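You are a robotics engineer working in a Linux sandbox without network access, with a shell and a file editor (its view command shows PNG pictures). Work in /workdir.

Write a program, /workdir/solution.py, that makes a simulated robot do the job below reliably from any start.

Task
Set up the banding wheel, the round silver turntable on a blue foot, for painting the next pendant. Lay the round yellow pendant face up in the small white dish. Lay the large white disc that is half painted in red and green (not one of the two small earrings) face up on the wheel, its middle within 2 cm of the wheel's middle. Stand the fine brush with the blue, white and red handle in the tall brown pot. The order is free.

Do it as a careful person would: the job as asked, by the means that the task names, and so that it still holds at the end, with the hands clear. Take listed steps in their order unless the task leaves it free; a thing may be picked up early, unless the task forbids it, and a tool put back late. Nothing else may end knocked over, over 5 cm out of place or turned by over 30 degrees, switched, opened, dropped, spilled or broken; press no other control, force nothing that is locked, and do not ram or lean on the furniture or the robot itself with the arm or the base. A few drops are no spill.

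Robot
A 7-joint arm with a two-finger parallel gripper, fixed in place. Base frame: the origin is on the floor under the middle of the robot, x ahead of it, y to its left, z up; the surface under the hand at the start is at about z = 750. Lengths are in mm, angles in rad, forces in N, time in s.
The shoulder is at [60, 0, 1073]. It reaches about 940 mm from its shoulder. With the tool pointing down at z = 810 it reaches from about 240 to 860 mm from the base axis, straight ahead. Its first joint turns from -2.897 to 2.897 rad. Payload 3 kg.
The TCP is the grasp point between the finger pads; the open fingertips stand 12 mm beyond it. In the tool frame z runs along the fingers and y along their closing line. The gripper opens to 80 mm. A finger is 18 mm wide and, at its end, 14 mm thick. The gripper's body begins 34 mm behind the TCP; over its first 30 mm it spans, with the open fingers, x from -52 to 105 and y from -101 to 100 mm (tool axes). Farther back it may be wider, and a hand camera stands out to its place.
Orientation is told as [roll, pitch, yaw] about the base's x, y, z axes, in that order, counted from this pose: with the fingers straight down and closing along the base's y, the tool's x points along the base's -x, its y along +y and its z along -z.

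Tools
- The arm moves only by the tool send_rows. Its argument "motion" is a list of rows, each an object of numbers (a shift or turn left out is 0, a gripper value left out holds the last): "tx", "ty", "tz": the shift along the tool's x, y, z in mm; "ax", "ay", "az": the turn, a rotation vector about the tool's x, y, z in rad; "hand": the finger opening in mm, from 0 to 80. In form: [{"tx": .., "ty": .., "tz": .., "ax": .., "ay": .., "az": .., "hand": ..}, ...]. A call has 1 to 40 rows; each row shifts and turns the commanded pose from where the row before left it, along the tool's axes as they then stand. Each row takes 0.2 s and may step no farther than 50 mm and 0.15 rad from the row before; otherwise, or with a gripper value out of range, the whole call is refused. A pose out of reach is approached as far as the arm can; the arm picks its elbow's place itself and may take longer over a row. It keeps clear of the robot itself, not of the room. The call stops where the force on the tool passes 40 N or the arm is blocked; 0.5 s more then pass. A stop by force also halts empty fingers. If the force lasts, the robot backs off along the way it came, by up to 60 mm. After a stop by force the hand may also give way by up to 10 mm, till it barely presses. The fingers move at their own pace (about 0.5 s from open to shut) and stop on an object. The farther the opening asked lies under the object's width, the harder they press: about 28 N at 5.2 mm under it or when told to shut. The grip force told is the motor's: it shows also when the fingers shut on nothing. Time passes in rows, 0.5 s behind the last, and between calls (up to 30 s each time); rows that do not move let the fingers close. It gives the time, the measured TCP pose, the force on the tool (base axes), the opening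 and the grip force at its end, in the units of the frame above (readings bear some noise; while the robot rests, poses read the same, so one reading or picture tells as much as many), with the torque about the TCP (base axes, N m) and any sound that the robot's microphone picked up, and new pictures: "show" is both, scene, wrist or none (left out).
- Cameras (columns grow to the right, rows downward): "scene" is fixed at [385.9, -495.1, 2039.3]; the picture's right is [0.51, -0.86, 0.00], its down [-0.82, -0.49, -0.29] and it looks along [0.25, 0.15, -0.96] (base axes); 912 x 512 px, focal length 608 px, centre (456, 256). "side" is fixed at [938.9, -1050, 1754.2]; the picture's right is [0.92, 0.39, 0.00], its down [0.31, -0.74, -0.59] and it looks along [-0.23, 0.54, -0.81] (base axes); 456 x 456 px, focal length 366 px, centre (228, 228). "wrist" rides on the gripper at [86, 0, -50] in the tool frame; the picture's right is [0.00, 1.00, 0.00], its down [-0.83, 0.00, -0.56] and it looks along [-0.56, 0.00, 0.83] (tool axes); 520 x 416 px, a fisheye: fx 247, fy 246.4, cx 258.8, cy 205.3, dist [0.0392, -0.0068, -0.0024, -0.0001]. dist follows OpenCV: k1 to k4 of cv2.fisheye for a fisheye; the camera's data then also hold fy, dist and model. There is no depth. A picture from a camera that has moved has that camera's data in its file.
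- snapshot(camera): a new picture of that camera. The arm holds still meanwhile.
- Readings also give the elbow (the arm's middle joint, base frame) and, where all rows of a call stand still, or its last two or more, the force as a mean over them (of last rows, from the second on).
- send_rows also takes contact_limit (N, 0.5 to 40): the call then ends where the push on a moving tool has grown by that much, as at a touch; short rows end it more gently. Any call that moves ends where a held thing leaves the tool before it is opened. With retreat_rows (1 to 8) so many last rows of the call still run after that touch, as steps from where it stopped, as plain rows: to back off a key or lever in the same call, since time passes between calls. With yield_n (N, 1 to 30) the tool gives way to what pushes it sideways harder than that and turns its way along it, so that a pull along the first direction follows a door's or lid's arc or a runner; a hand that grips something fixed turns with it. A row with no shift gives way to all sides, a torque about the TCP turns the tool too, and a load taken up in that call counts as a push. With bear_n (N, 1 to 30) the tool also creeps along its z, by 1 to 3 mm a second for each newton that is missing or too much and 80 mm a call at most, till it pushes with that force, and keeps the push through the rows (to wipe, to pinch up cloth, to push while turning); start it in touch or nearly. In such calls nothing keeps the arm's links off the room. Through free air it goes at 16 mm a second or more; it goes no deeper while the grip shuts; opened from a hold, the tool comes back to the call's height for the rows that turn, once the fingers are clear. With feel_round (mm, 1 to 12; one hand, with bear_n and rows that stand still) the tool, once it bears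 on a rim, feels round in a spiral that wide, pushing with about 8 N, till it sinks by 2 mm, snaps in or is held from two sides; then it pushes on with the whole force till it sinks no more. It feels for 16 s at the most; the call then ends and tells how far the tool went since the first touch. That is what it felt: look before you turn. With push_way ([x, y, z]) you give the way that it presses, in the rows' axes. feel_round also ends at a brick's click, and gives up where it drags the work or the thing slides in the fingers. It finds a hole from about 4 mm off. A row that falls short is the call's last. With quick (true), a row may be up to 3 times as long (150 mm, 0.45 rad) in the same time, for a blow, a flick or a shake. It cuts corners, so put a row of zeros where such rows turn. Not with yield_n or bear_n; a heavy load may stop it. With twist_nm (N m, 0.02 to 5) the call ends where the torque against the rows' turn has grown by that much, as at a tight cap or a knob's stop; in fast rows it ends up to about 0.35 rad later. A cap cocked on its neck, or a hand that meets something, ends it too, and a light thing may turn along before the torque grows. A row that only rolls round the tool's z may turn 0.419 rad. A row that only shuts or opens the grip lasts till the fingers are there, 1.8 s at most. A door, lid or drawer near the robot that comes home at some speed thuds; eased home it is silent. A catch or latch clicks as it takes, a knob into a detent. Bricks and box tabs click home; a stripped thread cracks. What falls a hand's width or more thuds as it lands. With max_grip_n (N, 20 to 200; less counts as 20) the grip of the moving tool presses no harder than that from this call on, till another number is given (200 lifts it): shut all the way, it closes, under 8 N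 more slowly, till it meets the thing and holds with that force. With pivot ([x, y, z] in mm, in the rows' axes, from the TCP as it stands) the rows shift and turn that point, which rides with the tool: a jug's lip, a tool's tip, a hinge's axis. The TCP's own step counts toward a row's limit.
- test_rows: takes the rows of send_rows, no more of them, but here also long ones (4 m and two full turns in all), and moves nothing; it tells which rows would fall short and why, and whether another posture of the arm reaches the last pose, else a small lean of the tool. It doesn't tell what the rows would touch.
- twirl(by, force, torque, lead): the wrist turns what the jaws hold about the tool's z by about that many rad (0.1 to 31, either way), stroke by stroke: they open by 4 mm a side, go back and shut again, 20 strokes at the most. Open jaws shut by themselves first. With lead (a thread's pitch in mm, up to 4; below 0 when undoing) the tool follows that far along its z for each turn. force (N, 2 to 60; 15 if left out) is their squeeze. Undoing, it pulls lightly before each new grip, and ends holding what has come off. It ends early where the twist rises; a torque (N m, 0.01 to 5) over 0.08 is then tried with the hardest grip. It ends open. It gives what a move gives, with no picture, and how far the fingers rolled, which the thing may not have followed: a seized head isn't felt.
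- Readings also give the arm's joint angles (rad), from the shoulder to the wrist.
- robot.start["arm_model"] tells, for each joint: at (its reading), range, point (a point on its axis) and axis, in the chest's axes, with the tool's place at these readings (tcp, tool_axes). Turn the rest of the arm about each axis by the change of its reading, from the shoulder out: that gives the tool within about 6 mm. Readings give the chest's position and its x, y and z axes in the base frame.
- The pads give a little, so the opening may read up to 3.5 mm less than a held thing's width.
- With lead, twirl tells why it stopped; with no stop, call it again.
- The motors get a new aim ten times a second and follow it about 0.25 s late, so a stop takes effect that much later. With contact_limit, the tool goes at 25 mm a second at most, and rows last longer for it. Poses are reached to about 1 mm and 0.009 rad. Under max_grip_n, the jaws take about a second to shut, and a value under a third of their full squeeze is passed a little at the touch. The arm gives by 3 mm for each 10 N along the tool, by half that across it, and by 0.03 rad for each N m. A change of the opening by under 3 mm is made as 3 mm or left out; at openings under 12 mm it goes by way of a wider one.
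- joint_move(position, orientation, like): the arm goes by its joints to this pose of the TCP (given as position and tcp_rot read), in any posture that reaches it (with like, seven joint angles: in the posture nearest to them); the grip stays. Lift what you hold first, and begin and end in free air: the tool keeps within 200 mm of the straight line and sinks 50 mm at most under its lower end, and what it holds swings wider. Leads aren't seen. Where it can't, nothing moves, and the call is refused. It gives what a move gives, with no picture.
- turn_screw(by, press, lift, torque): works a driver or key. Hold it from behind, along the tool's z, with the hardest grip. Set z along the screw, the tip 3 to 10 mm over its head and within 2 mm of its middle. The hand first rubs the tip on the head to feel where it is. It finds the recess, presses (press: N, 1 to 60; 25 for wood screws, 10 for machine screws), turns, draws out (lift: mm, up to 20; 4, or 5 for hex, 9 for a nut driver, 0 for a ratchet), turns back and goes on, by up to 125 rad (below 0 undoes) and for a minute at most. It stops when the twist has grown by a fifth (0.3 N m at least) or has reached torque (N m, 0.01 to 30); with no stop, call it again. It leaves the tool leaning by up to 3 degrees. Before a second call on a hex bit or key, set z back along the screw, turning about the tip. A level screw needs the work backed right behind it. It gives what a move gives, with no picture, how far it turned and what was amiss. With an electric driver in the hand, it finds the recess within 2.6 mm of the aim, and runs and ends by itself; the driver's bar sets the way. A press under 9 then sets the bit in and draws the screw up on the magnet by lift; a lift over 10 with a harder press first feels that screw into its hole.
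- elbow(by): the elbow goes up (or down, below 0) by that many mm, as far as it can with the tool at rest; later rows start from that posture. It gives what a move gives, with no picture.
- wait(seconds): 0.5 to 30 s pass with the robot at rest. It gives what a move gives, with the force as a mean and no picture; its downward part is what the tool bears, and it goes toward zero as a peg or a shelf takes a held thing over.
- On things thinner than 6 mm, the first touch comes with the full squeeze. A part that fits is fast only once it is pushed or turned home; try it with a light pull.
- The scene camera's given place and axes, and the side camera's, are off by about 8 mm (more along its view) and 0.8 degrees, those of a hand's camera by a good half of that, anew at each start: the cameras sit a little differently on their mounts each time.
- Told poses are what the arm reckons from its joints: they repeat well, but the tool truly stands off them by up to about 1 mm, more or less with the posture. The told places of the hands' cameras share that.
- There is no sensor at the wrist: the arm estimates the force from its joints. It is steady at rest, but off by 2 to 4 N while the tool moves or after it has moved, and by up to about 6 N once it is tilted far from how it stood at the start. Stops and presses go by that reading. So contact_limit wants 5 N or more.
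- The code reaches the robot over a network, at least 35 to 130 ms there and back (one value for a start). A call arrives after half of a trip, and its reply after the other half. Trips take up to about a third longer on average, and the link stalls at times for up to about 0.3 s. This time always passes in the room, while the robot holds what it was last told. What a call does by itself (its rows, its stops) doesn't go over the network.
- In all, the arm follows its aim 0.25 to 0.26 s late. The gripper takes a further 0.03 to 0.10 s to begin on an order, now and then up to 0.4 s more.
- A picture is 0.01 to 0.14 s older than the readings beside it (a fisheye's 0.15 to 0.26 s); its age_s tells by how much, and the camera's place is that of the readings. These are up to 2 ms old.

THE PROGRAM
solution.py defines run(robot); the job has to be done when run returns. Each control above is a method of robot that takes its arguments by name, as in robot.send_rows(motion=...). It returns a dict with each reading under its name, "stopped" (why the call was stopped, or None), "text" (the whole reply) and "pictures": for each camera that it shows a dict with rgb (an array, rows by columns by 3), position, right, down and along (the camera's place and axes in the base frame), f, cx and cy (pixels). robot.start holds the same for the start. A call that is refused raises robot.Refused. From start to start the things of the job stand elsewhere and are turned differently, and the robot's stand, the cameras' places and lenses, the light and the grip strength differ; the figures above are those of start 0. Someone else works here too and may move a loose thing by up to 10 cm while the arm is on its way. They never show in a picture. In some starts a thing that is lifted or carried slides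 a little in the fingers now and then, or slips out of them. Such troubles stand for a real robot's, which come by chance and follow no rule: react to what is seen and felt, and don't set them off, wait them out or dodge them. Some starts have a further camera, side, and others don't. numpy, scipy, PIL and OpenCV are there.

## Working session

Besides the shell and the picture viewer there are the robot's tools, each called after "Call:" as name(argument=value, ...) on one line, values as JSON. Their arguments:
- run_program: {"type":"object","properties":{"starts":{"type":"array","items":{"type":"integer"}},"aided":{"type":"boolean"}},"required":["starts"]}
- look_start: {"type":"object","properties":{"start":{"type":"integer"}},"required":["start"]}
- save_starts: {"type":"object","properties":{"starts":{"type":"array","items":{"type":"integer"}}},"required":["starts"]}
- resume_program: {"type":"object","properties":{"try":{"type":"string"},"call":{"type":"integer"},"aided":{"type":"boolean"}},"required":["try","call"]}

Start 0 reads:
t: 0.0
position: [333.4, -285.9, 1114.7]
tcp_rot: [-0.002, -0.002, 0.0]
ft_force: [0.0, 0.0, 0.0]
wrist_torque: [0.0, 0.0, 0.0]
width: 80.0
gripper_force: 0.1
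joint angles: [-0.419, -0.534, -0.34, 2.454, -0.183, 1.201, -0.648]
elbow: [-37.1, 13.2, 1384.8]
chest position: [-0.0, -0.0, 1073.0]
chest axes: [[1.0, -0.0002, 0.0], [0.0002, 1.0, 0.0], [0.0, 0.0, 1.0]]
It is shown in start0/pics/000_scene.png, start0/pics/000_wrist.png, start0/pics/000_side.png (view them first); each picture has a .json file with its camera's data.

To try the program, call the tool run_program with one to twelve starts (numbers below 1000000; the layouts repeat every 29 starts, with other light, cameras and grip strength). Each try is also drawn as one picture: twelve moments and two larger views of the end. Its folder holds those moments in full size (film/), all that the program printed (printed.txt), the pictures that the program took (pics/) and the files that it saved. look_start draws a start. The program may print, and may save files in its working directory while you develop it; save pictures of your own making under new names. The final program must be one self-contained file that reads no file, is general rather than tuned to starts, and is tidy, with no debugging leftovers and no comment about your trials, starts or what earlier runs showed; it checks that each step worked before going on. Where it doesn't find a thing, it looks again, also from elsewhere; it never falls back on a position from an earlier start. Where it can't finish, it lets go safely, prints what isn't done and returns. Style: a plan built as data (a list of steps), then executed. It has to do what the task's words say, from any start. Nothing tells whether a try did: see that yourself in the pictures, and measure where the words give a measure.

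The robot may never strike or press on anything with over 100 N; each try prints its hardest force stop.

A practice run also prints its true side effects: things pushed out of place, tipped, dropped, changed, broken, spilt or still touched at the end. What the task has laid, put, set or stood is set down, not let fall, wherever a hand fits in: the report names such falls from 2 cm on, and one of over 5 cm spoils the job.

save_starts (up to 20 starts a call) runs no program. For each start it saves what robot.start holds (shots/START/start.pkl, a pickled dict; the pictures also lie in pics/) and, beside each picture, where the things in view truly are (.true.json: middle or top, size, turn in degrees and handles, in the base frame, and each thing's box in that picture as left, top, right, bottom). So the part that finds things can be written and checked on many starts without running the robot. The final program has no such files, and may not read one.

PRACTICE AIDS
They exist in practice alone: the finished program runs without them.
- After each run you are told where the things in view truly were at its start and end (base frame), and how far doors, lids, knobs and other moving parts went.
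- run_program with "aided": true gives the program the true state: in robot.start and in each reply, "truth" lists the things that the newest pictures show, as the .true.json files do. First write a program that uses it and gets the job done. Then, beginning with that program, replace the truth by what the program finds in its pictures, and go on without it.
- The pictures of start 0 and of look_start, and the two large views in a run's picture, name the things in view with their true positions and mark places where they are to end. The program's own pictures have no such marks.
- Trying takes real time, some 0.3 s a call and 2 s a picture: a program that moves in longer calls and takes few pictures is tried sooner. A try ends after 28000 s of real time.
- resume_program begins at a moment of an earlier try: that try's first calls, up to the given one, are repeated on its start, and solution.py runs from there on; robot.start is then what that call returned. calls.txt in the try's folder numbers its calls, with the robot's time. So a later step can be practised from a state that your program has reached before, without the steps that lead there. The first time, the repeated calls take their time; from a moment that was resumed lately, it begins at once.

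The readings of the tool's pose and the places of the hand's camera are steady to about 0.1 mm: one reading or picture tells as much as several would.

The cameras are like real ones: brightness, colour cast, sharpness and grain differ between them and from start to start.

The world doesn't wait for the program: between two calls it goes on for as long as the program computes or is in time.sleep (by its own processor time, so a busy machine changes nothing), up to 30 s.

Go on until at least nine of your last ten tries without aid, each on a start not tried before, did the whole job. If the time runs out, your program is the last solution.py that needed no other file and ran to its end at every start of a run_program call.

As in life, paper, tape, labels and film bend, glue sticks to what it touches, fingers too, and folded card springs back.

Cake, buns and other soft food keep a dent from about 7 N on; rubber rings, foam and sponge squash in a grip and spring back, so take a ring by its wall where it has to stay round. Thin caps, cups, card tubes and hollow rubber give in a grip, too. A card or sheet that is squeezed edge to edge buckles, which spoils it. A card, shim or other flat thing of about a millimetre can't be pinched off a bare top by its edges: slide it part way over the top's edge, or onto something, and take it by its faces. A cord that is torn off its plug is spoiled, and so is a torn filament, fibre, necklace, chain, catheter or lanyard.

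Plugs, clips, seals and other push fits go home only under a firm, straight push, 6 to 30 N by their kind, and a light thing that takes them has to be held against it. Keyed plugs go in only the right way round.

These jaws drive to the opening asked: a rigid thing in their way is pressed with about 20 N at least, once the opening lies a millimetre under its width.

```bash
cd /workdir; ls -laR . | head -50; cat start0/pics/*.json; nproc; free -g; python3 -c "import cv2, numpy, scipy; print(cv2.__version__, numpy.__version__, scipy.__version__)"; pip list 2>/dev/null
```

```text
.:
total 16
drwxr-xr-x  4 agent agent 4096 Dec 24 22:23 .
drwxr-xr-x 22 root  root  4096 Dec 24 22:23 ..
drwxr-xr-x  2 agent agent 4096 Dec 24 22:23 pics
drwxr-xr-x  3 agent agent 4096 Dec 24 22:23 start0

./pics:
total 8
drwxr-xr-x 2 agent agent 4096 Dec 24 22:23 .
drwxr-xr-x 4 agent agent 4096 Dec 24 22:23 ..

./start0:
total 12
drwxr-xr-x 3 agent agent 4096 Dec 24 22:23 .
drwxr-xr-x 4 agent agent 4096 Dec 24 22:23 ..
drwxr-xr-x 2 agent agent 4096 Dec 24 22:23 pics

./start0/pics:
total 1360
drwxr-xr-x 2 agent agent   4096 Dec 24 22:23 .
drwxr-xr-x 3 agent agent   4096 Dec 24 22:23 ..
-rw-r--r-- 1 agent agent    196 Jan  1  1970 000_scene.json
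-rw-r--r-- 1 agent agent 710231 Jan  1  1970 000_scene.png
-rw-r--r-- 1 agent agent    196 Jan  1  1970 000_side.json
-rw-r--r-- 1 agent agent 348751 Jan  1  1970 000_side.png
-rw-r--r-- 1 agent agent    273 Jan  1  1970 000_wrist.json
-rw-r--r-- 1 agent agent 306947 Jan  1  1970 000_wrist.png
{"position": [385.9, -495.1, 2039.3], "right": [0.5096, -0.8604, 0.0], "down": [-0.824, -0.4881, -0.2878], "along": [0.2476, 0.1467, -0.9577], "f": 607.8, "cx": 456.0, "cy": 256.0, "age_s": 0.056}{"position": [938.9, -1050.0, 1754.2], "right": [0.9218, 0.3877, 0.0], "down": [0.3133, -0.7448, -0.5891], "along": [-0.2284, 0.5431, -0.808], "f": 365.5, "cx": 228.0, "cy": 228.0, "age_s": 0.076}{"position": [246.5, -286.1, 1166.0], "right": [-0.0005, 1.0, -0.002], "down": [0.8255, 0.0015, 0.5644], "along": [0.5644, -0.0014, -0.8255], "f": 247.0, "cx": 258.8, "cy": 205.3, "fy": 246.4, "dist": [0.0392, -0.0068, -0.0024, -0.0001], "model": "fisheye", "age_s": 0.219}2
               total        used        free      shared  buff/cache   available
Mem:               3           0           3           0           0           3
Swap:              0           0           0
4.12.0 2.3.5 1.16.1
```

View /workdir/start0/pics/000_scene.png

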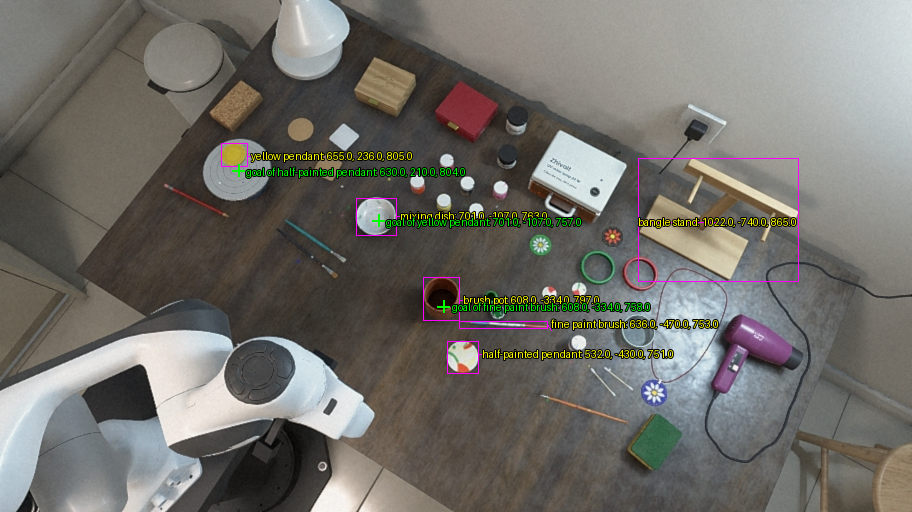

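View /workdir/start0/pics/000_wrist.png

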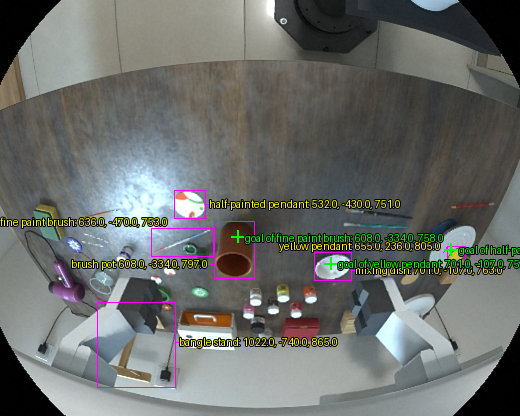

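View /workdir/start0/pics/000_side.png

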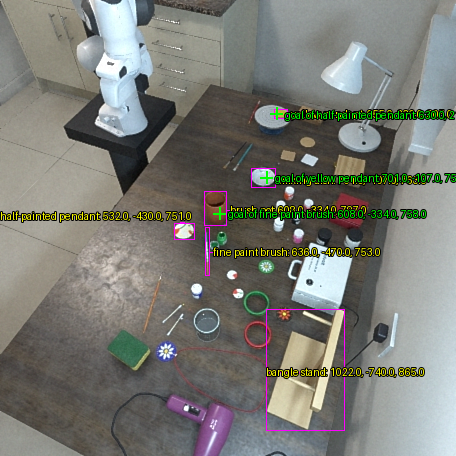

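Call:
save_starts(starts=[0,1,2,3,4,5,6,7,8,9,10,11,12,13,14,15,16,17,18,19])

```text
shots/0: start.pkl, pics/000_scene.true.json, pics/000_wrist.true.json, pics/000_side.true.json
shots/1: start.pkl, pics/000_scene.true.json, pics/000_wrist.true.json, pics/000_side.true.json
shots/2: start.pkl, pics/000_scene.true.json, pics/000_wrist.true.json, pics/000_side.true.json
shots/3: start.pkl, pics/000_scene.true.json, pics/000_wrist.true.json, pics/000_side.true.json
shots/4: start.pkl, pics/000_scene.true.json, pics/000_wrist.true.json, pics/000_side.true.json
shots/5: start.pkl, pics/000_scene.true.json, pics/000_wrist.true.json, pics/000_side.true.json
shots/6: start.pkl, pics/000_scene.true.json, pics/000_wrist.true.json, pics/000_side.true.json
shots/7: start.pkl, pics/000_scene.true.json, pics/000_wrist.true.json, pics/000_side.true.json
shots/8: start.pkl, pics/000_scene.true.json, pics/000_wrist.true.json, pics/000_side.true.json
shots/9: start.pkl, pics/000_scene.true.json, pics/000_wrist.true.json, pics/000_side.true.json
shots/10: start.pkl, pics/000_scene.true.json, pics/000_wrist.true.json, pics/000_side.true.json
shots/11: start.pkl, pics/000_scene.true.json, pics/000_wrist.true.json, pics/000_side.true.json
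shots/12: start.pkl, pics/000_scene.true.json, pics/000_wrist.true.json, pics/000_side.true.json
shots/13: start.pkl, pics/000_scene.true.json, pics/000_wrist.true.json, pics/000_side.true.json
shots/14: start.pkl, pics/000_scene.true.json, pics/000_wrist.true.json, pics/000_side.true.json
shots/15: start.pkl, pics/000_scene.true.json, pics/000_wrist.true.json, pics/000_side.true.json
shots/16: start.pkl, pics/000_scene.true.json, pics/000_wrist.true.json, pics/000_side.true.json
shots/17: start.pkl, pics/000_scene.true.json, pics/000_wrist.true.json, pics/000_side.true.json
shots/18: start.pkl, pics/000_scene.true.json, pics/000_wrist.true.json, pics/000_side.true.json
shots/19: start.pkl, pics/000_scene.true.json, pics/000_wrist.true.json, pics/000_side.true.json
```

```bash
cd /workdir; ls shots/0 shots/0/pics shots/1/pics; cat shots/0/pics/000_scene.true.json; echo; python3 -c "
import pickle
d=pickle.load(open('shots/0/start.pkl','rb'))
for k,v in d.items():
    if k=='pictures':
        for c,p in v.items(): print(c,{a:(b.shape if hasattr(b,'shape') else b) for a,b in p.items()})
    else: print(k,v)
"; python3 --version
```

```text
shots/0:
pics
start.pkl

shots/0/pics:
000_scene.json
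000_scene.png
000_scene.true.json
000_side.json
000_side.png
000_side.true.json
000_wrist.json
000_wrist.png
000_wrist.true.json

shots/1/pics:
000_scene.json
000_scene.png
000_scene.true.json
000_side.json
000_side.png
000_side.true.json
000_wrist.json
000_wrist.png
000_wrist.true.json
{"time_s": 0.0, "things": [{"name": "yellow pendant", "centre": [655.0, 236.0, 805.0], "size": [56.0, 56.0, 3.0], "yaw": 12.0, "tilt": 0, "foot_top_z": [804.0, 807.0], "box": [221, 143, 247, 166]}, {"name": "mixing dish", "centre": [701.0, -107.0, 763.0], "size": [88.0, 86.0, 26.0], "yaw": 32.0, "tilt": 0, "foot_top_z": [750.0, 776.0], "box": [356, 198, 396, 235]}, {"name": "half-painted pendant", "centre": [532.0, -430.0, 751.0], "size": [66.0, 66.0, 3.0], "yaw": 31.0, "tilt": 0, "foot_top_z": [750.0, 753.0], "box": [447, 341, 478, 373]}, {"name": "banding wheel top", "top": [630.0, 210.0, 804.0], "size": [104.0, 104.0], "yaw": -90.0}, {"name": "fine paint brush", "centre": [636.0, -470.0, 753.0], "size": [190.0, 5.0, 5.0], "yaw": 117.0, "tilt": 0, "foot_top_z": [750.0, 755.0], "box": [459, 321, 547, 328]}, {"name": "brush pot", "centre": [608.0, -334.0, 797.0], "size": [72.0, 72.0, 95.0], "yaw": 69.0, "tilt": 0, "foot_top_z": [750.0, 845.0], "box": [423, 277, 459, 320]}, {"name": "bangle stand", "centre": [1022.0, -740.0, 865.0], "size": [220.0, 105.0, 230.0], "yaw": -90.0, "tilt": 0, "foot_top_z": [750.0, 980.0], "box": [638, 158, 798, 281]}]}
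stopped None
text t: 0.0
position: [333.4, -285.9, 1114.7]
tcp_rot: [-0.002, -0.002, 0.0]
ft_force: [0.0, 0.0, 0.0]
wrist_torque: [0.0, 0.0, 0.0]
width: 80.0
gripper_force: 0.1
joint angles: [-0.419, -0.534, -0.34, 2.454, -0.183, 1.201, -0.648]
elbow: [-37.1, 13.2, 1384.8]
chest position: [-0.0, -0.0, 1073.0]
chest axes: [[1.0, -0.0002, 0.0], [0.0002, 1.0, 0.0], [0.0, 0.0, 1.0]]
t 0.0
position [333.4, -285.9, 1114.7]
tcp_rot [-0.002, -0.002, 0.0]
ft_force [0.0, 0.0, 0.0]
wrist_torque [0.0, 0.0, 0.0]
width 80.0
gripper_force 0.1
joint angles [-0.419, -0.534, -0.34, 2.454, -0.183, 1.201, -0.648]
elbow [-37.1, 13.2, 1384.8]
chest position [-0.0, -0.0, 1073.0]
chest axes [[1.0, -0.0002, 0.0], [0.0002, 1.0, 0.0], [0.0, 0.0, 1.0]]
scene {'position': (3,), 'right': (3,), 'down': (3,), 'along': (3,), 'f': 607.8, 'cx': 456.0, 'cy': 256.0, 'age_s': 0.056, 'rgb': (512, 912, 3)}
wrist {'position': (3,), 'right': (3,), 'down': (3,), 'along': (3,), 'f': 247.0, 'cx': 258.8, 'cy': 205.3, 'fy': 246.4, 'dist': (4,), 'model': 'fisheye', 'age_s': 0.219, 'rgb': (416, 520, 3)}
side {'position': (3,), 'right': (3,), 'down': (3,), 'along': (3,), 'f': 365.5, 'cx': 228.0, 'cy': 228.0, 'age_s': 0.076, 'rgb': (456, 456, 3)}
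arm_model {'at': [-0.41853, -0.53477, -0.34016, 2.45481, -0.18378, 1.20026, -0.64752], 'range': [[-2.86234, 2.86234], [-1.72788, 1.72788], [-2.86234, 2.86234], [0.10472, 3.03687], [-2.86234, 2.86234], [-0.57596, 3.12414], [-3.64774, 2.07694]], 'point': [[60.0, 0.0, 0.0], [60.0, 0.0, 0.0], [-87.2, 65.5, 271.9], [-37.2, 13.1, 311.5], [262.7, -232.6, 248.7], [262.7, -232.6, 248.7], [333.0, -285.8, 141.9]], 'axis': [[0.0, 0.0, 1.0], [0.4065, 0.9137, 0.0], [-0.4657, 0.2072, 0.8604], [0.6455, 0.7446, 0.1701], [0.744, -0.5626, -0.3606], [0.6031, 0.7977, -0.0003], [0.0011, -0.0013, -1.0]], 'slides': [False, False, False, False, False, False, False], 'tcp': [333.1, -285.9, 41.9], 'tool_axes': [[-1.0, -0.0002, -0.0011], [-0.0002, 1.0, -0.0013], [0.0011, -0.0013, -1.0]]}
Python 3.13.15
```

Call:
save_starts(starts=[20,21,22,23,24,25,26,27,28,29,30,31,32,33,34,35,36,37,38,39])

```text
shots/20: start.pkl, pics/000_scene.true.json, pics/000_wrist.true.json, pics/000_side.true.json
shots/21: start.pkl, pics/000_scene.true.json, pics/000_wrist.true.json, pics/000_side.true.json
shots/22: start.pkl, pics/000_scene.true.json, pics/000_wrist.true.json, pics/000_side.true.json
shots/23: start.pkl, pics/000_scene.true.json, pics/000_wrist.true.json, pics/000_side.true.json
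shots/24: start.pkl, pics/000_scene.true.json, pics/000_wrist.true.json, pics/000_side.true.json
shots/25: start.pkl, pics/000_scene.true.json, pics/000_wrist.true.json, pics/000_side.true.json
shots/26: start.pkl, pics/000_scene.true.json, pics/000_wrist.true.json, pics/000_side.true.json
shots/27: start.pkl, pics/000_scene.true.json, pics/000_wrist.true.json, pics/000_side.true.json
shots/28: start.pkl, pics/000_scene.true.json, pics/000_wrist.true.json, pics/000_side.true.json
shots/29: start.pkl, pics/000_scene.true.json, pics/000_wrist.true.json, pics/000_side.true.json
shots/30: start.pkl, pics/000_scene.true.json, pics/000_wrist.true.json, pics/000_side.true.json
shots/31: start.pkl, pics/000_scene.true.json, pics/000_wrist.true.json, pics/000_side.true.json
shots/32: start.pkl, pics/000_scene.true.json, pics/000_wrist.true.json, pics/000_side.true.json
shots/33: start.pkl, pics/000_scene.true.json, pics/000_wrist.true.json, pics/000_side.true.json
shots/34: start.pkl, pics/000_scene.true.json, pics/000_wrist.true.json, pics/000_side.true.json
shots/35: start.pkl, pics/000_scene.true.json, pics/000_wrist.true.json, pics/000_side.true.json
shots/36: start.pkl, pics/000_scene.true.json, pics/000_wrist.true.json, pics/000_side.true.json
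shots/37: start.pkl, pics/000_scene.true.json, pics/000_wrist.true.json, pics/000_side.true.json
shots/38: start.pkl, pics/000_scene.true.json, pics/000_wrist.true.json, pics/000_side.true.json
shots/39: start.pkl, pics/000_scene.true.json, pics/000_wrist.true.json, pics/000_side.true.json
```

```bash
cd /workdir; cat > tab.py <<'E'
import json,pickle,os,sys
for s in sorted(map(int,os.listdir('shots'))):
    d=pickle.load(open(f'shots/{s}/start.pkl','rb'))
    T={}
    for c in d['pictures']:
        for t in json.load(open(f'shots/{s}/pics/000_{c}.true.json'))['things']: T[t['name']]=t
    print(s,list(d['pictures']),d['position'],d['tcp_rot'],d['pictures']['scene']['position'],d['pictures']['scene']['f'], d['chest position'])
    for n,t in T.items():
        if n!='bangle stand':print('    ',n,t.get('centre',t.get('top')),t['size'],t['yaw'],t.get('tilt'))
E
python3 tab.py
```

```text
0 ['scene', 'wrist', 'side'] [333.4, -285.9, 1114.7] [-0.002, -0.002, 0.0] [ 385.9 -495.1 2039.3] 607.8 [-0.0, -0.0, 1073.0]
     yellow pendant [655.0, 236.0, 805.0] [56.0, 56.0, 3.0] 12.0 0
     mixing dish [701.0, -107.0, 763.0] [88.0, 86.0, 26.0] 32.0 0
     half-painted pendant [532.0, -430.0, 751.0] [66.0, 66.0, 3.0] 31.0 0
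     banding wheel top [630.0, 210.0, 804.0] [104.0, 104.0] -90.0 None
     fine paint brush [636.0, -470.0, 753.0] [190.0, 5.0, 5.0] 117.0 0
     brush pot [608.0, -334.0, 797.0] [72.0, 72.0, 95.0] 69.0 0
1 ['scene', 'wrist', 'side'] [468.3, 61.8, 1102.2] [0.003, -0.002, -0.002] [ 534.7  376.8 2069. ] 366.5 [0.0, 0.1, 1073.1]
     yellow pendant [402.0, 654.0, 805.0] [56.0, 56.0, 3.0] -116.0 0
     mixing dish [608.0, 471.0, 763.0] [88.0, 86.0, 26.0] -30.0 0
     half-painted pendant [722.0, 361.0, 751.0] [66.0, 66.0, 3.0] 96.0 0
     banding wheel top [403.0, 629.0, 804.0] [104.0, 104.0] -45.0 None
     fine paint brush [888.0, 153.0, 753.0] [190.0, 5.0, 5.0] 162.0 0
     brush pot [603.0, 271.0, 797.0] [72.0, 72.0, 95.0] 102.0 0
2 ['scene', 'wrist', 'side'] [380.2, 364.7, 1126.7] [0.0, 0.0, 0.0] [ 735.2  163.  2103.9] 618.8 [-0.1, -0.0, 1073.0]
     yellow pendant [296.0, 694.0, 805.0] [56.0, 56.0, 3.0] 73.0 0
     mixing dish [573.0, 481.0, 763.0] [88.0, 86.0, 26.0] -29.0 0
     half-painted pendant [646.0, 161.0, 751.0] [66.0, 66.0, 3.0] 151.0 0
     banding wheel top [297.0, 665.0, 804.0] [104.0, 104.0] -45.0 None
     fine paint brush [782.0, 188.0, 753.0] [190.0, 5.0, 5.0] 162.0 0
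     brush pot [617.0, 317.0, 797.0] [72.0, 72.0, 95.0] 6.0 0
     flat paint brush [403.0, 453.0, 754.0] [180.0, 9.0, 7.0] -53.0 0
     resin brush [426.0, 476.0, 753.0] [170.0, 8.0, 7.0] -49.0 0
3 ['scene', 'wrist', 'side'] [187.5, 463.9, 1164.4] [0.0, 0.0, 0.002] [ 847.2  345.5 2084.5] 353.4 [0.0, 0.0, 1073.1]
     yellow pendant [317.0, 588.0, 805.0] [56.0, 56.0, 3.0] 42.0 0
     mixing dish [660.0, 391.0, 763.0] [88.0, 86.0, 26.0] 2.0 0
     half-painted pendant [780.0, 51.0, 751.0] [66.0, 66.0, 3.0] 123.0 0
     banding wheel top [332.0, 629.0, 804.0] [104.0, 104.0] -45.0 None
     fine paint brush [817.0, 153.0, 753.0] [190.0, 5.0, 5.0] 162.0 0
     brush pot [638.0, 195.0, 797.0] [72.0, 72.0, 95.0] -80.0 0Traceback (most recent call last):
  File "/workdir/tab.py", line 9, in <module>
    if n!='bangle stand':print('    ',n,t.get('centre',t.get('top')),t['size'],t['yaw'],t.get('tilt'))
                                                                     ~^^^^^^^^
KeyError: 'size'
```

```bash
cd /workdir; cat > tab.py <<'E'
import json,pickle,os,sys,numpy as np
for s in sorted(map(int,os.listdir('shots'))):
    d=pickle.load(open(f'shots/{s}/start.pkl','rb'))
    T={}
    for c in d['pictures']:
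        for t in json.load(open(f'shots/{s}/pics/000_{c}.true.json'))['things']: T[t['name']]=t
    g=lambda n:(T[n].get('centre',T[n].get('top')) if n in T else None)
    f=lambda n:('%4d,%4d(r%3d)'%(g(n)[0],g(n)[1],np.hypot(g(n)[0]-60,g(n)[1])) if g(n) else 'None')
    print(s,len(d['pictures']),[int(x) for x in d['position']],int(d['pictures']['scene']['f']),d['pictures']['scene']['rgb'].shape[:2],'Y',f('yellow pendant'),'W',f('banding wheel top'),T['banding wheel top']['yaw'],'D',f('mixing dish'),'H',f('half-painted pendant'),'B',f('fine paint brush'),T['fine paint brush']['yaw'],'P',f('brush pot'),g('brush pot')[2], [n for n in T if n not in ('yellow pendant','banding wheel top','mixing dish','half-painted pendant','fine paint brush','brush pot','bangle stand')])
E
python3 tab.py
```

```text
0 3 [333, -285, 1114] 607 (512, 912) Y  655, 236(r640) W  630, 210(r607) -90.0 D  701,-107(r649) H  532,-430(r638) B  636,-470(r743) 117.0 P  608,-334(r641) 797.0 []
1 3 [468, 61, 1102] 366 (512, 912) Y  402, 654(r738) W  403, 629(r716) -45.0 D  608, 471(r722) H  722, 361(r754) B  888, 153(r842) 162.0 P  603, 271(r606) 797.0 []
2 3 [380, 364, 1126] 618 (512, 912) Y  296, 694(r733) W  297, 665(r705) -45.0 D  573, 481(r703) H  646, 161(r607) B  782, 188(r746) 162.0 P  617, 317(r640) 797.0 ['flat paint brush', 'resin brush']
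3 3 [187, 463, 1164] 353 (512, 912) Y  317, 588(r641) W  332, 629(r685) -45.0 D  660, 391(r716) H  780,  51(r721) B  817, 153(r772) 162.0 P  638, 195(r610) 797.0 ['banding wheel', 'pencil']
4 3 [142, 481, 1097] 625 (512, 912) Y  346, 643(r703) W  332, 629(r685) -45.0 D  597, 482(r721) H  764,  72(r707) B  818, 153(r773) 162.0 P  580, 296(r598) 797.0 ['pencil', 'banding wheel', 'banding wheel base']
5 3 [240, 424, 1082] 653 (512, 912) Y  288, 646(r685) W  297, 665(r705) -45.0 D  574, 507(r721) H  503, 339(r557) B  782, 188(r746) 162.0 P  691, 307(r701) 797.0 ['flat paint brush', 'banding wheel', 'resin brush', 'pencil', 'banding wheel base']
6 3 [284, -339, 1160] 514 (512, 912) Y  610, 281(r617) W  630, 260(r626) -90.0 D  698,-102(r646) H  528,-262(r536) B  636,-420(r712) 117.0 P  566,-148(r527) 797.0 []
7 3 [411, 46, 1068] 547 (512, 912) Y  300, 699(r739) W  297, 665(r705) -45.0 D  628, 417(r704) H  551, 275(r562) B  782, 188(r746) 162.0 P  732, 326(r746) 797.0 []
8 3 [390, -23, 1132] 609 (512, 912) Y  608, 197(r582) W  630, 210(r607) -90.0 D  668,   0(r608) H  527,-446(r645) B  636,-470(r743) 117.0 P  693,-125(r645) 797.0 ['flat paint brush', 'resin brush']
9 3 [445, 9, 1091] 337 (512, 912) Y  617, 122(r570) W  630, 160(r592) -90.0 D  524,-228(r516) H  564,-367(r623) B  636,-520(r776) 117.0 P  693,-266(r686) 797.0 ['flat paint brush', 'resin brush', 'banding wheel', 'banding wheel base', 'pencil']
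10 3 [402, 78, 1156] 426 (512, 912) Y  311, 668(r713) W  332, 629(r685) -45.0 D  583, 468(r701) H  735,  80(r679) B  818, 153(r773) 162.0 P  607, 262(r606) 797.0 []
11 3 [325, -220, 1078] 642 (512, 912) Y  614, 185(r584) W  630, 210(r607) -90.0 D  657,-236(r641) H  511,-230(r506) B  636,-470(r743) 117.0 P  523,-346(r578) 797.0 ['flat paint brush']
12 3 [91, 402, 1064] 586 (512, 912) Y  364, 689(r753) W  368, 665(r732) -45.0 D  567, 519(r725) H  730, 416(r788) B  853, 188(r814) 162.0 P  596, 350(r640) 797.0 ['pencil']
13 3 [427, 127, 1147] 476 (512, 912) Y  266, 655(r686) W  297, 665(r705) -45.0 D  486, 530(r679) H  649, 146(r606) B  782, 188(r746) 162.0 P  632, 443(r723) 797.0 []
14 3 [169, 490, 1165] 587 (512, 912) Y  345, 612(r675) W  332, 629(r685) -45.0 D  633, 438(r721) H  779,  57(r721) B  818, 153(r773) 162.0 P  576, 317(r605) 797.0 ['banding wheel', 'pencil']
15 3 [451, 208, 1063] 591 (512, 912) Y  416, 615(r710) W  403, 629(r716) -45.0 D  611, 486(r734) H  619, 256(r614) B  888, 153(r842) 162.0 P  751, 234(r729) 797.0 ['flat paint brush', 'resin brush']
16 3 [218, -307, 1071] 336 (512, 912) Y  684, 243(r669) W  680, 210(r654) -90.0 D  706,  14(r646) H  573,-451(r683) B  686,-470(r782) 117.0 P  572,-260(r574) 797.0 []
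17 3 [343, 354, 1071] 599 (512, 912) Y  331, 595(r653) W  367, 594(r668) -45.0 D  575, 432(r672) H  899, 237(r871) B  853, 118(r801) 162.0 P  619, 287(r628) 797.0 ['flat paint brush', 'resin brush', 'banding wheel', 'pencil', 'banding wheel base', 'square pendant blank']
18 3 [138, 410, 1092] 618 (512, 912) Y  367, 632(r702) W  403, 629(r716) -45.0 D  690, 453(r775) H  623, 274(r626) B  888, 153(r842) 162.0 P  753, 315(r761) 797.0 ['pencil']
19 3 [482, -58, 1062] 644 (512, 912) Y  382, 561(r646) W  367, 594(r668) -45.0 D  490, 511(r667) H  643, 394(r703) B  853, 118(r801) 162.0 P  671, 157(r630) 797.0 []
20 3 [415, -31, 1148] 443 (512, 912) Y  321, 592(r646) W  332, 629(r685) -45.0 D  627, 417(r703) H  674, 244(r660) B  817, 153(r772) 162.0 P  744, 338(r762) 797.0 []
21 3 [368, 225, 1143] 615 (512, 912) Y  358, 650(r715) W  332, 629(r685) -45.0 D  667, 407(r730) H  634, 181(r601) B  817, 153(r772) 162.0 P  738, 323(r751) 797.0 ['flat paint brush']
22 3 [348, 220, 1115] 409 (512, 912) Y  662, 225(r642) W  630, 210(r607) -90.0 D  557,-180(r528) H  522,-442(r639) B  636,-470(r743) 117.0 P  711,-210(r684) 797.0 ['pencil', 'banding wheel']
23 3 [468, -162, 1106] 611 (512, 912) Y  596, 186(r567) W  630, 210(r607) -90.0 D  715,-220(r690) H  514,-529(r697) B  636,-470(r743) 117.0 P  589,-219(r572) 797.0 ['flat paint brush', 'resin brush']
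24 3 [401, 86, 1090] 666 (512, 912) Y  407, 661(r746) W  403, 629(r716) -45.0 D  681, 490(r791) H  742, 228(r719) B  888, 153(r842) 162.0 P  750, 377(r786) 797.0 []
25 3 [543, 60, 1068] 625 (512, 912) Y  309, 665(r710) W  332, 629(r685) -45.0 D  614, 428(r700) H  585, 287(r598) B  817, 153(r772) 162.0 P  723, 321(r736) 797.0 ['green paint jar', 'green paint jar lid']
26 3 [484, 67, 1154] 426 (512, 912) Y  747, 199(r715) W  730, 210(r702) -90.0 D  786,-191(r750) H  710,-314(r721) B  736,-470(r823) 117.0 P  822,-329(r829) 797.0 ['flat paint brush']
27 3 [379, 320, 1069] 418 (512, 912) Y  360, 652(r717) W  332, 629(r685) -45.0 D  580, 455(r690) H  755, 293(r754) B  817, 153(r772) 162.0 P  612, 182(r581) 797.0 ['flat paint brush', 'resin brush', 'banding wheel', 'banding wheel base']
28 3 [437, -23, 1164] 651 (512, 912) Y  595, 262(r595) W  630, 260(r626) -90.0 D  709, -46(r650) H  552,-219(r538) B  636,-420(r712) 117.0 P  566,-108(r517) 797.0 ['flat paint brush', 'resin brush']
29 3 [361, -324, 1157] 604 (512, 912) Y  655, 236(r640) W  630, 210(r607) -90.0 D  701,-107(r649) H  532,-430(r638) B  636,-470(r743) 117.0 P  608,-334(r641) 797.0 []
30 3 [338, 346, 1110] 373 (512, 912) Y  402, 654(r738) W  403, 629(r716) -45.0 D  608, 471(r722) H  722, 362(r754) B  888, 153(r842) 162.0 P  603, 271(r606) 797.0 ['flat paint brush', 'resin brush', 'banding wheel', 'pencil']
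31 3 [343, 431, 1076] 414 (512, 912) Y  296, 694(r733) W  297, 665(r705) -45.0 D  573, 481(r703) H  646, 161(r607) B  782, 188(r746) 162.0 P  617, 318(r641) 797.0 ['flat paint brush', 'resin brush', 'banding wheel', 'banding wheel base', 'square pendant blank', 'pencil']
32 3 [310, 373, 1109] 431 (512, 912) Y  317, 588(r641) W  332, 629(r685) -45.0 D  660, 391(r716) H  780,  51(r721) B  817, 153(r772) 162.0 P  638, 195(r610) 797.0 ['flat paint brush', 'resin brush', 'banding wheel', 'pencil', 'banding wheel base']
33 3 [541, 4, 1164] 328 (512, 912) Y  346, 643(r703) W  332, 629(r685) -45.0 D  597, 482(r721) H  764,  72(r707) B  818, 153(r773) 162.0 P  580, 296(r598) 797.0 []
34 3 [437, 320, 1084] 350 (512, 912) Y  288, 646(r685) W  297, 665(r705) -45.0 D  574, 506(r721) H  503, 339(r557) B  782, 188(r746) 162.0 P  692, 307(r702) 797.0 ['flat paint brush', 'resin brush', 'orange paint jar lid', 'yellow paint jar lid']
35 3 [305, -283, 1142] 503 (512, 912) Y  610, 281(r617) W  630, 260(r626) -90.0 D  698,-102(r646) H  528,-262(r536) B  636,-420(r712) 117.0 P  566,-148(r527) 797.0 []
36 3 [367, 316, 1057] 627 (512, 912) Y  300, 699(r739) W  297, 665(r705) -45.0 D  629, 416(r704) H  552, 274(r563) B  782, 188(r746) 162.0 P  732, 326(r746) 797.0 ['flat paint brush', 'resin brush', 'banding wheel']
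37 3 [480, -213, 1157] 650 (512, 912) Y  608, 197(r582) W  630, 210(r607) -90.0 D  668,   0(r608) H  527,-446(r645) B  636,-470(r743) 117.0 P  693,-125(r645) 797.0 []
38 3 [368, 97, 1113] 536 (512, 912) Y  617, 122(r570) W  630, 160(r592) -90.0 D  524,-228(r516) H  564,-367(r623) B  636,-520(r776) 117.0 P  693,-266(r686) 797.0 ['pencil', 'banding wheel', 'flat paint brush', 'banding wheel base']
39 3 [387, 175, 1162] 600 (512, 912) Y  311, 668(r713) W  332, 629(r685) -45.0 D  583, 468(r701) H  735,  80(r679) B  818, 153(r773) 162.0 P  607, 262(r606) 797.0 []
```

```bash
cd /workdir; mkdir -p v; cat > mont.py <<'E'
import sys,cv2,numpy as np
def mont(ims,cols,out):
    h=max(i.shape[0] for i in ims);w=max(i.shape[1] for i in ims)
    rows=(len(ims)+cols-1)//cols
    M=np.zeros((rows*h,cols*w,3),np.uint8)
    for k,i in enumerate(ims): M[k//cols*h:k//cols*h+i.shape[0],k%cols*w:k%cols*w+i.shape[1]]=i
    cv2.imwrite(out,M)
if __name__=='__main__':
    mont([cv2.imread(f) for f in sys.argv[3:]],int(sys.argv[2]),sys.argv[1])
E
python3 mont.py v/a.png 2 shots/{0,1,2,3,9,17}/pics/000_scene.png
```

```text
(no output)
```

View /workdir/v/a.png

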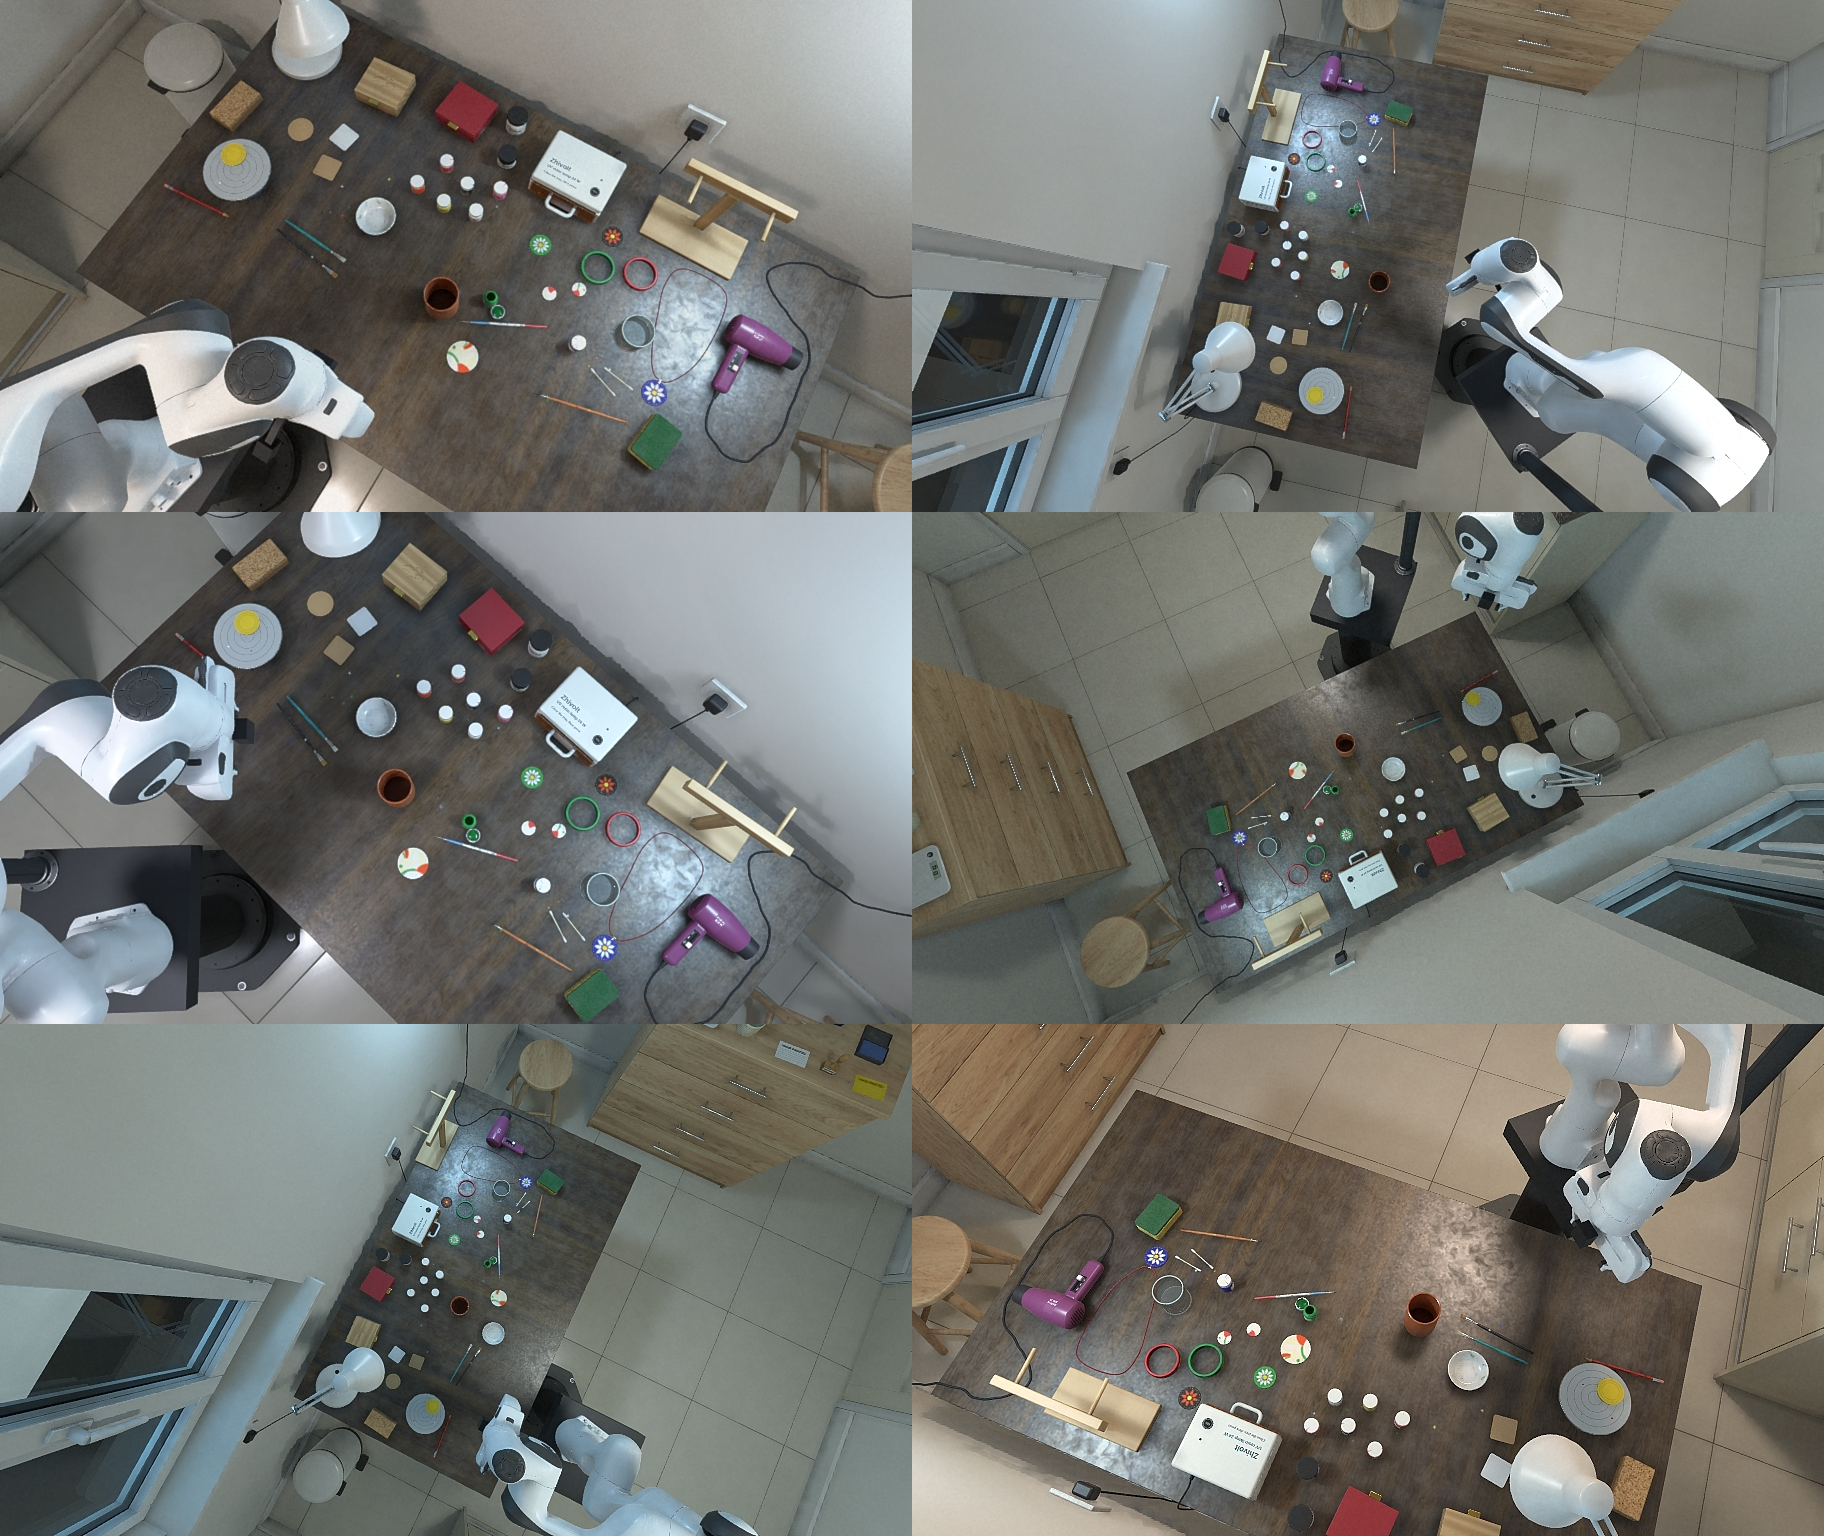

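```bash
cd /workdir; python3 -c "
import cv2,json,numpy as np
from mont import mont
ims=[]
for s in (0,2,17,24):
    im=cv2.imread(f'shots/{s}/pics/000_scene.png')
    T={t['name']:t for t in json.load(open(f'shots/{s}/pics/000_scene.true.json'))['things']}
    for n in ('yellow pendant','mixing dish','half-painted pendant','fine paint brush','brush pot'):
        b=T[n]['box'];c=((b[0]+b[2])//2,(b[1]+b[3])//2)
        ims.append(cv2.resize(cv2.getRectSubPix(im,(110,110),c),None,fx=3,fy=3,interpolation=cv2.INTER_CUBIC))
mont(ims,5,'v/a.png')
"; cat shots/3/pics/000_wrist.true.json; cat shots/25/pics/000_wrist.true.json; cat shots/5/pics/000_wrist.true.json
```

```text
{"time_s": 0.0, "things": [{"name": "yellow pendant", "centre": [317.0, 588.0, 805.0], "size": [56.0, 56.0, 3.0], "yaw": 42.0, "tilt": 0, "foot_top_z": [804.0, 807.0], "box": [308, 162, 337, 188]}, {"name": "mixing dish", "centre": [660.0, 391.0, 763.0], "size": [88.0, 86.0, 26.0], "yaw": 2.0, "tilt": 0, "foot_top_z": [750.0, 776.0], "box": [216, 265, 247, 287]}, {"name": "half-painted pendant", "centre": [780.0, 51.0, 751.0], "size": [66.0, 66.0, 3.0], "yaw": 123.0, "tilt": 0, "foot_top_z": [750.0, 753.0]}, {"name": "banding wheel top", "top": [332.0, 629.0, 804.0], "size": [104.0, 104.0], "yaw": -45.0}, {"name": "fine paint brush", "centre": [817.0, 153.0, 753.0], "size": [190.0, 5.0, 5.0], "yaw": 162.0, "tilt": 0, "foot_top_z": [750.0, 755.0]}, {"name": "brush pot", "centre": [638.0, 195.0, 797.0], "size": [72.0, 72.0, 95.0], "yaw": -80.0, "tilt": 0, "foot_top_z": [750.0, 845.0], "box": [152, 256, 179, 287]}, {"name": "bangle stand", "centre": [1282.0, 236.0, 865.0], "size": [220.0, 105.0, 230.0], "yaw": -45.0, "tilt": 0, "foot_top_z": [750.0, 980.0], "box": [187, 340, 229, 374]}, {"name": "banding wheel",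 "centre": [332.0, 629.0, 798.0], "handles": [[279.0, 576.0, 800.0]], "moves": "turns", "axis": [0.0, 0.0, 1.0], "pivot": [332.0, 629.0, 790.0], "now": -0.0, "shut_open": [0.0, 360.0], "box": [303, 144, 375, 213]}, {"name": "pencil", "centre": [219.0, 601.0, 754.0], "size": [172.0, 8.0, 8.0], "yaw": -41.0, "tilt": 0, "foot_top_z": [750.0, 758.0], "box": [295, 84, 366, 153]}]}{"time_s": 0.0, "things": [{"name": "yellow pendant", "centre": [309.0, 665.0, 805.0], "size": [56.0, 56.0, 3.0], "yaw": -132.0, "tilt": 0, "foot_top_z": [804.0, 807.0]}, {"name": "mixing dish", "centre": [614.0, 428.0, 763.0], "size": [88.0, 86.0, 26.0], "yaw": 49.0, "tilt": 0, "foot_top_z": [750.0, 776.0], "box": [437, 148, 476, 194]}, {"name": "half-painted pendant", "centre": [585.0, 287.0, 751.0], "size": [66.0, 66.0, 3.0], "yaw": 5.0, "tilt": 0, "foot_top_z": [750.0, 753.0], "box": [377, 126, 415, 167]}, {"name": "banding wheel top", "top": [332.0, 629.0, 804.0], "size": [104.0, 104.0], "yaw": -45.0}, {"name": "fine paint brush", "centre": [817.0, 153.0, 753.0], "size": [190.0, 5.0, 5.0], "yaw": 162.0, "tilt": 0, "foot_top_z": [750.0, 755.0], "box": [288, 218, 327, 280]}, {"name": "brush pot", "centre": [723.0, 321.0, 797.0], "size": [72.0, 72.0, 95.0], "yaw": -128.0, "tilt": 0, "foot_top_z": [750.0, 845.0], "box": [375, 198, 432, 263]}, {"name": "bangle stand", "centre": [1282.0, 236.0, 865.0], "size": [220.0, 105.0, 230.0], "yaw": -45.0, "tilt": 0, "foot_top_z": [750.0, 980.0], "box": [274, 324, 370, 414]}, {"name": "green paint jar", "centre": [804.0, 211.0, 768.0], "size": [31.0, 31.0, 37.0], "yaw": -53.0, "tilt": 0, "foot_top_z": [750.0, 787.0], "box": [326, 240, 345, 262]}, {"name": "green paint jar lid", "centre": [813.0, 181.0, 755.0], "size": [30.0, 30.0, 10.0], "yaw": -45.0, "tilt": 180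, "foot_top_z": [750.0, 760.0], "box": [312, 243, 327, 257]}]}{"time_s": 0.0, "things": [{"name": "yellow pendant", "centre": [288.0, 646.0, 805.0], "size": [56.0, 56.0, 3.0], "yaw": 128.0, "tilt": 0, "foot_top_z": [804.0, 807.0], "box": [381, 140, 414, 176]}, {"name": "mixing dish", "centre": [574.0, 507.0, 763.0], "size": [88.0, 86.0, 26.0], "yaw": 3.0, "tilt": 0, "foot_top_z": [750.0, 776.0], "box": [276, 253, 315, 282]}, {"name": "half-painted pendant", "centre": [503.0, 339.0, 751.0], "size": [66.0, 66.0, 3.0], "yaw": -4.0, "tilt": 0, "foot_top_z": [750.0, 753.0], "box": [203, 226, 234, 250]}, {"name": "banding wheel top", "top": [297.0, 665.0, 804.0], "size": [104.0, 104.0], "yaw": -45.0}, {"name": "fine paint brush", "centre": [782.0, 188.0, 753.0], "size": [190.0, 5.0, 5.0], "yaw": 162.0, "tilt": 0, "foot_top_z": [750.0, 755.0], "box": [174, 288, 186, 322]}, {"name": "brush pot", "centre": [691.0, 307.0, 797.0], "size": [72.0, 72.0, 95.0], "yaw": 105.0, "tilt": 0, "foot_top_z": [750.0, 845.0], "box": [193, 282, 230, 329]}, {"name": "bangle stand", "centre": [1283.0, 282.0, 865.0], "size": [220.0, 105.0, 230.0], "yaw": 122.0, "tilt": 0, "foot_top_z": [750.0, 980.0], "box": [201, 355, 252, 380]}, {"name": "flat paint brush", "centre": [403.0, 453.0, 754.0], "size": [180.0, 9.0, 7.0], "yaw": -53.0, "tilt": 0, "foot_top_z": [750.0, 757.0], "box": [236, 174, 316, 224]}, {"name": "banding wheel", "centre": [297.0, 665.0, 798.0], "handles": [[244.0, 612.0, 800.0]], "moves": "turns", "axis": [0.0, 0.0, 1.0], "pivot": [297.0, 665.0, 790.0], "now": -0.0, "shut_open": [0.0, 360.0], "box": [360, 113, 444, 202]}, {"name": "resin brush", "centre": [426.0, 476.0, 753.0], "size": [170.0, 8.0, 7.0], "yaw": -49.0, "tilt": 0, "foot_top_z": [750.0, 757.0], "box": [253, 185, 323, 234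]}, {"name": "pencil", "centre": [184.0, 636.0, 754.0], "size": [172.0, 8.0, 8.0], "yaw": -41.0, "tilt": 0, "foot_top_z": [750.0, 758.0], "box": [342, 38, 440, 134]}, {"name": "banding wheel base", "centre": [297.0, 665.0, 768.0], "size": [110.0, 110.0, 36.0], "yaw": -45.0, "tilt": 0, "foot_top_z": [750.0, 786.0], "box": [362, 119, 395, 156]}]}
```

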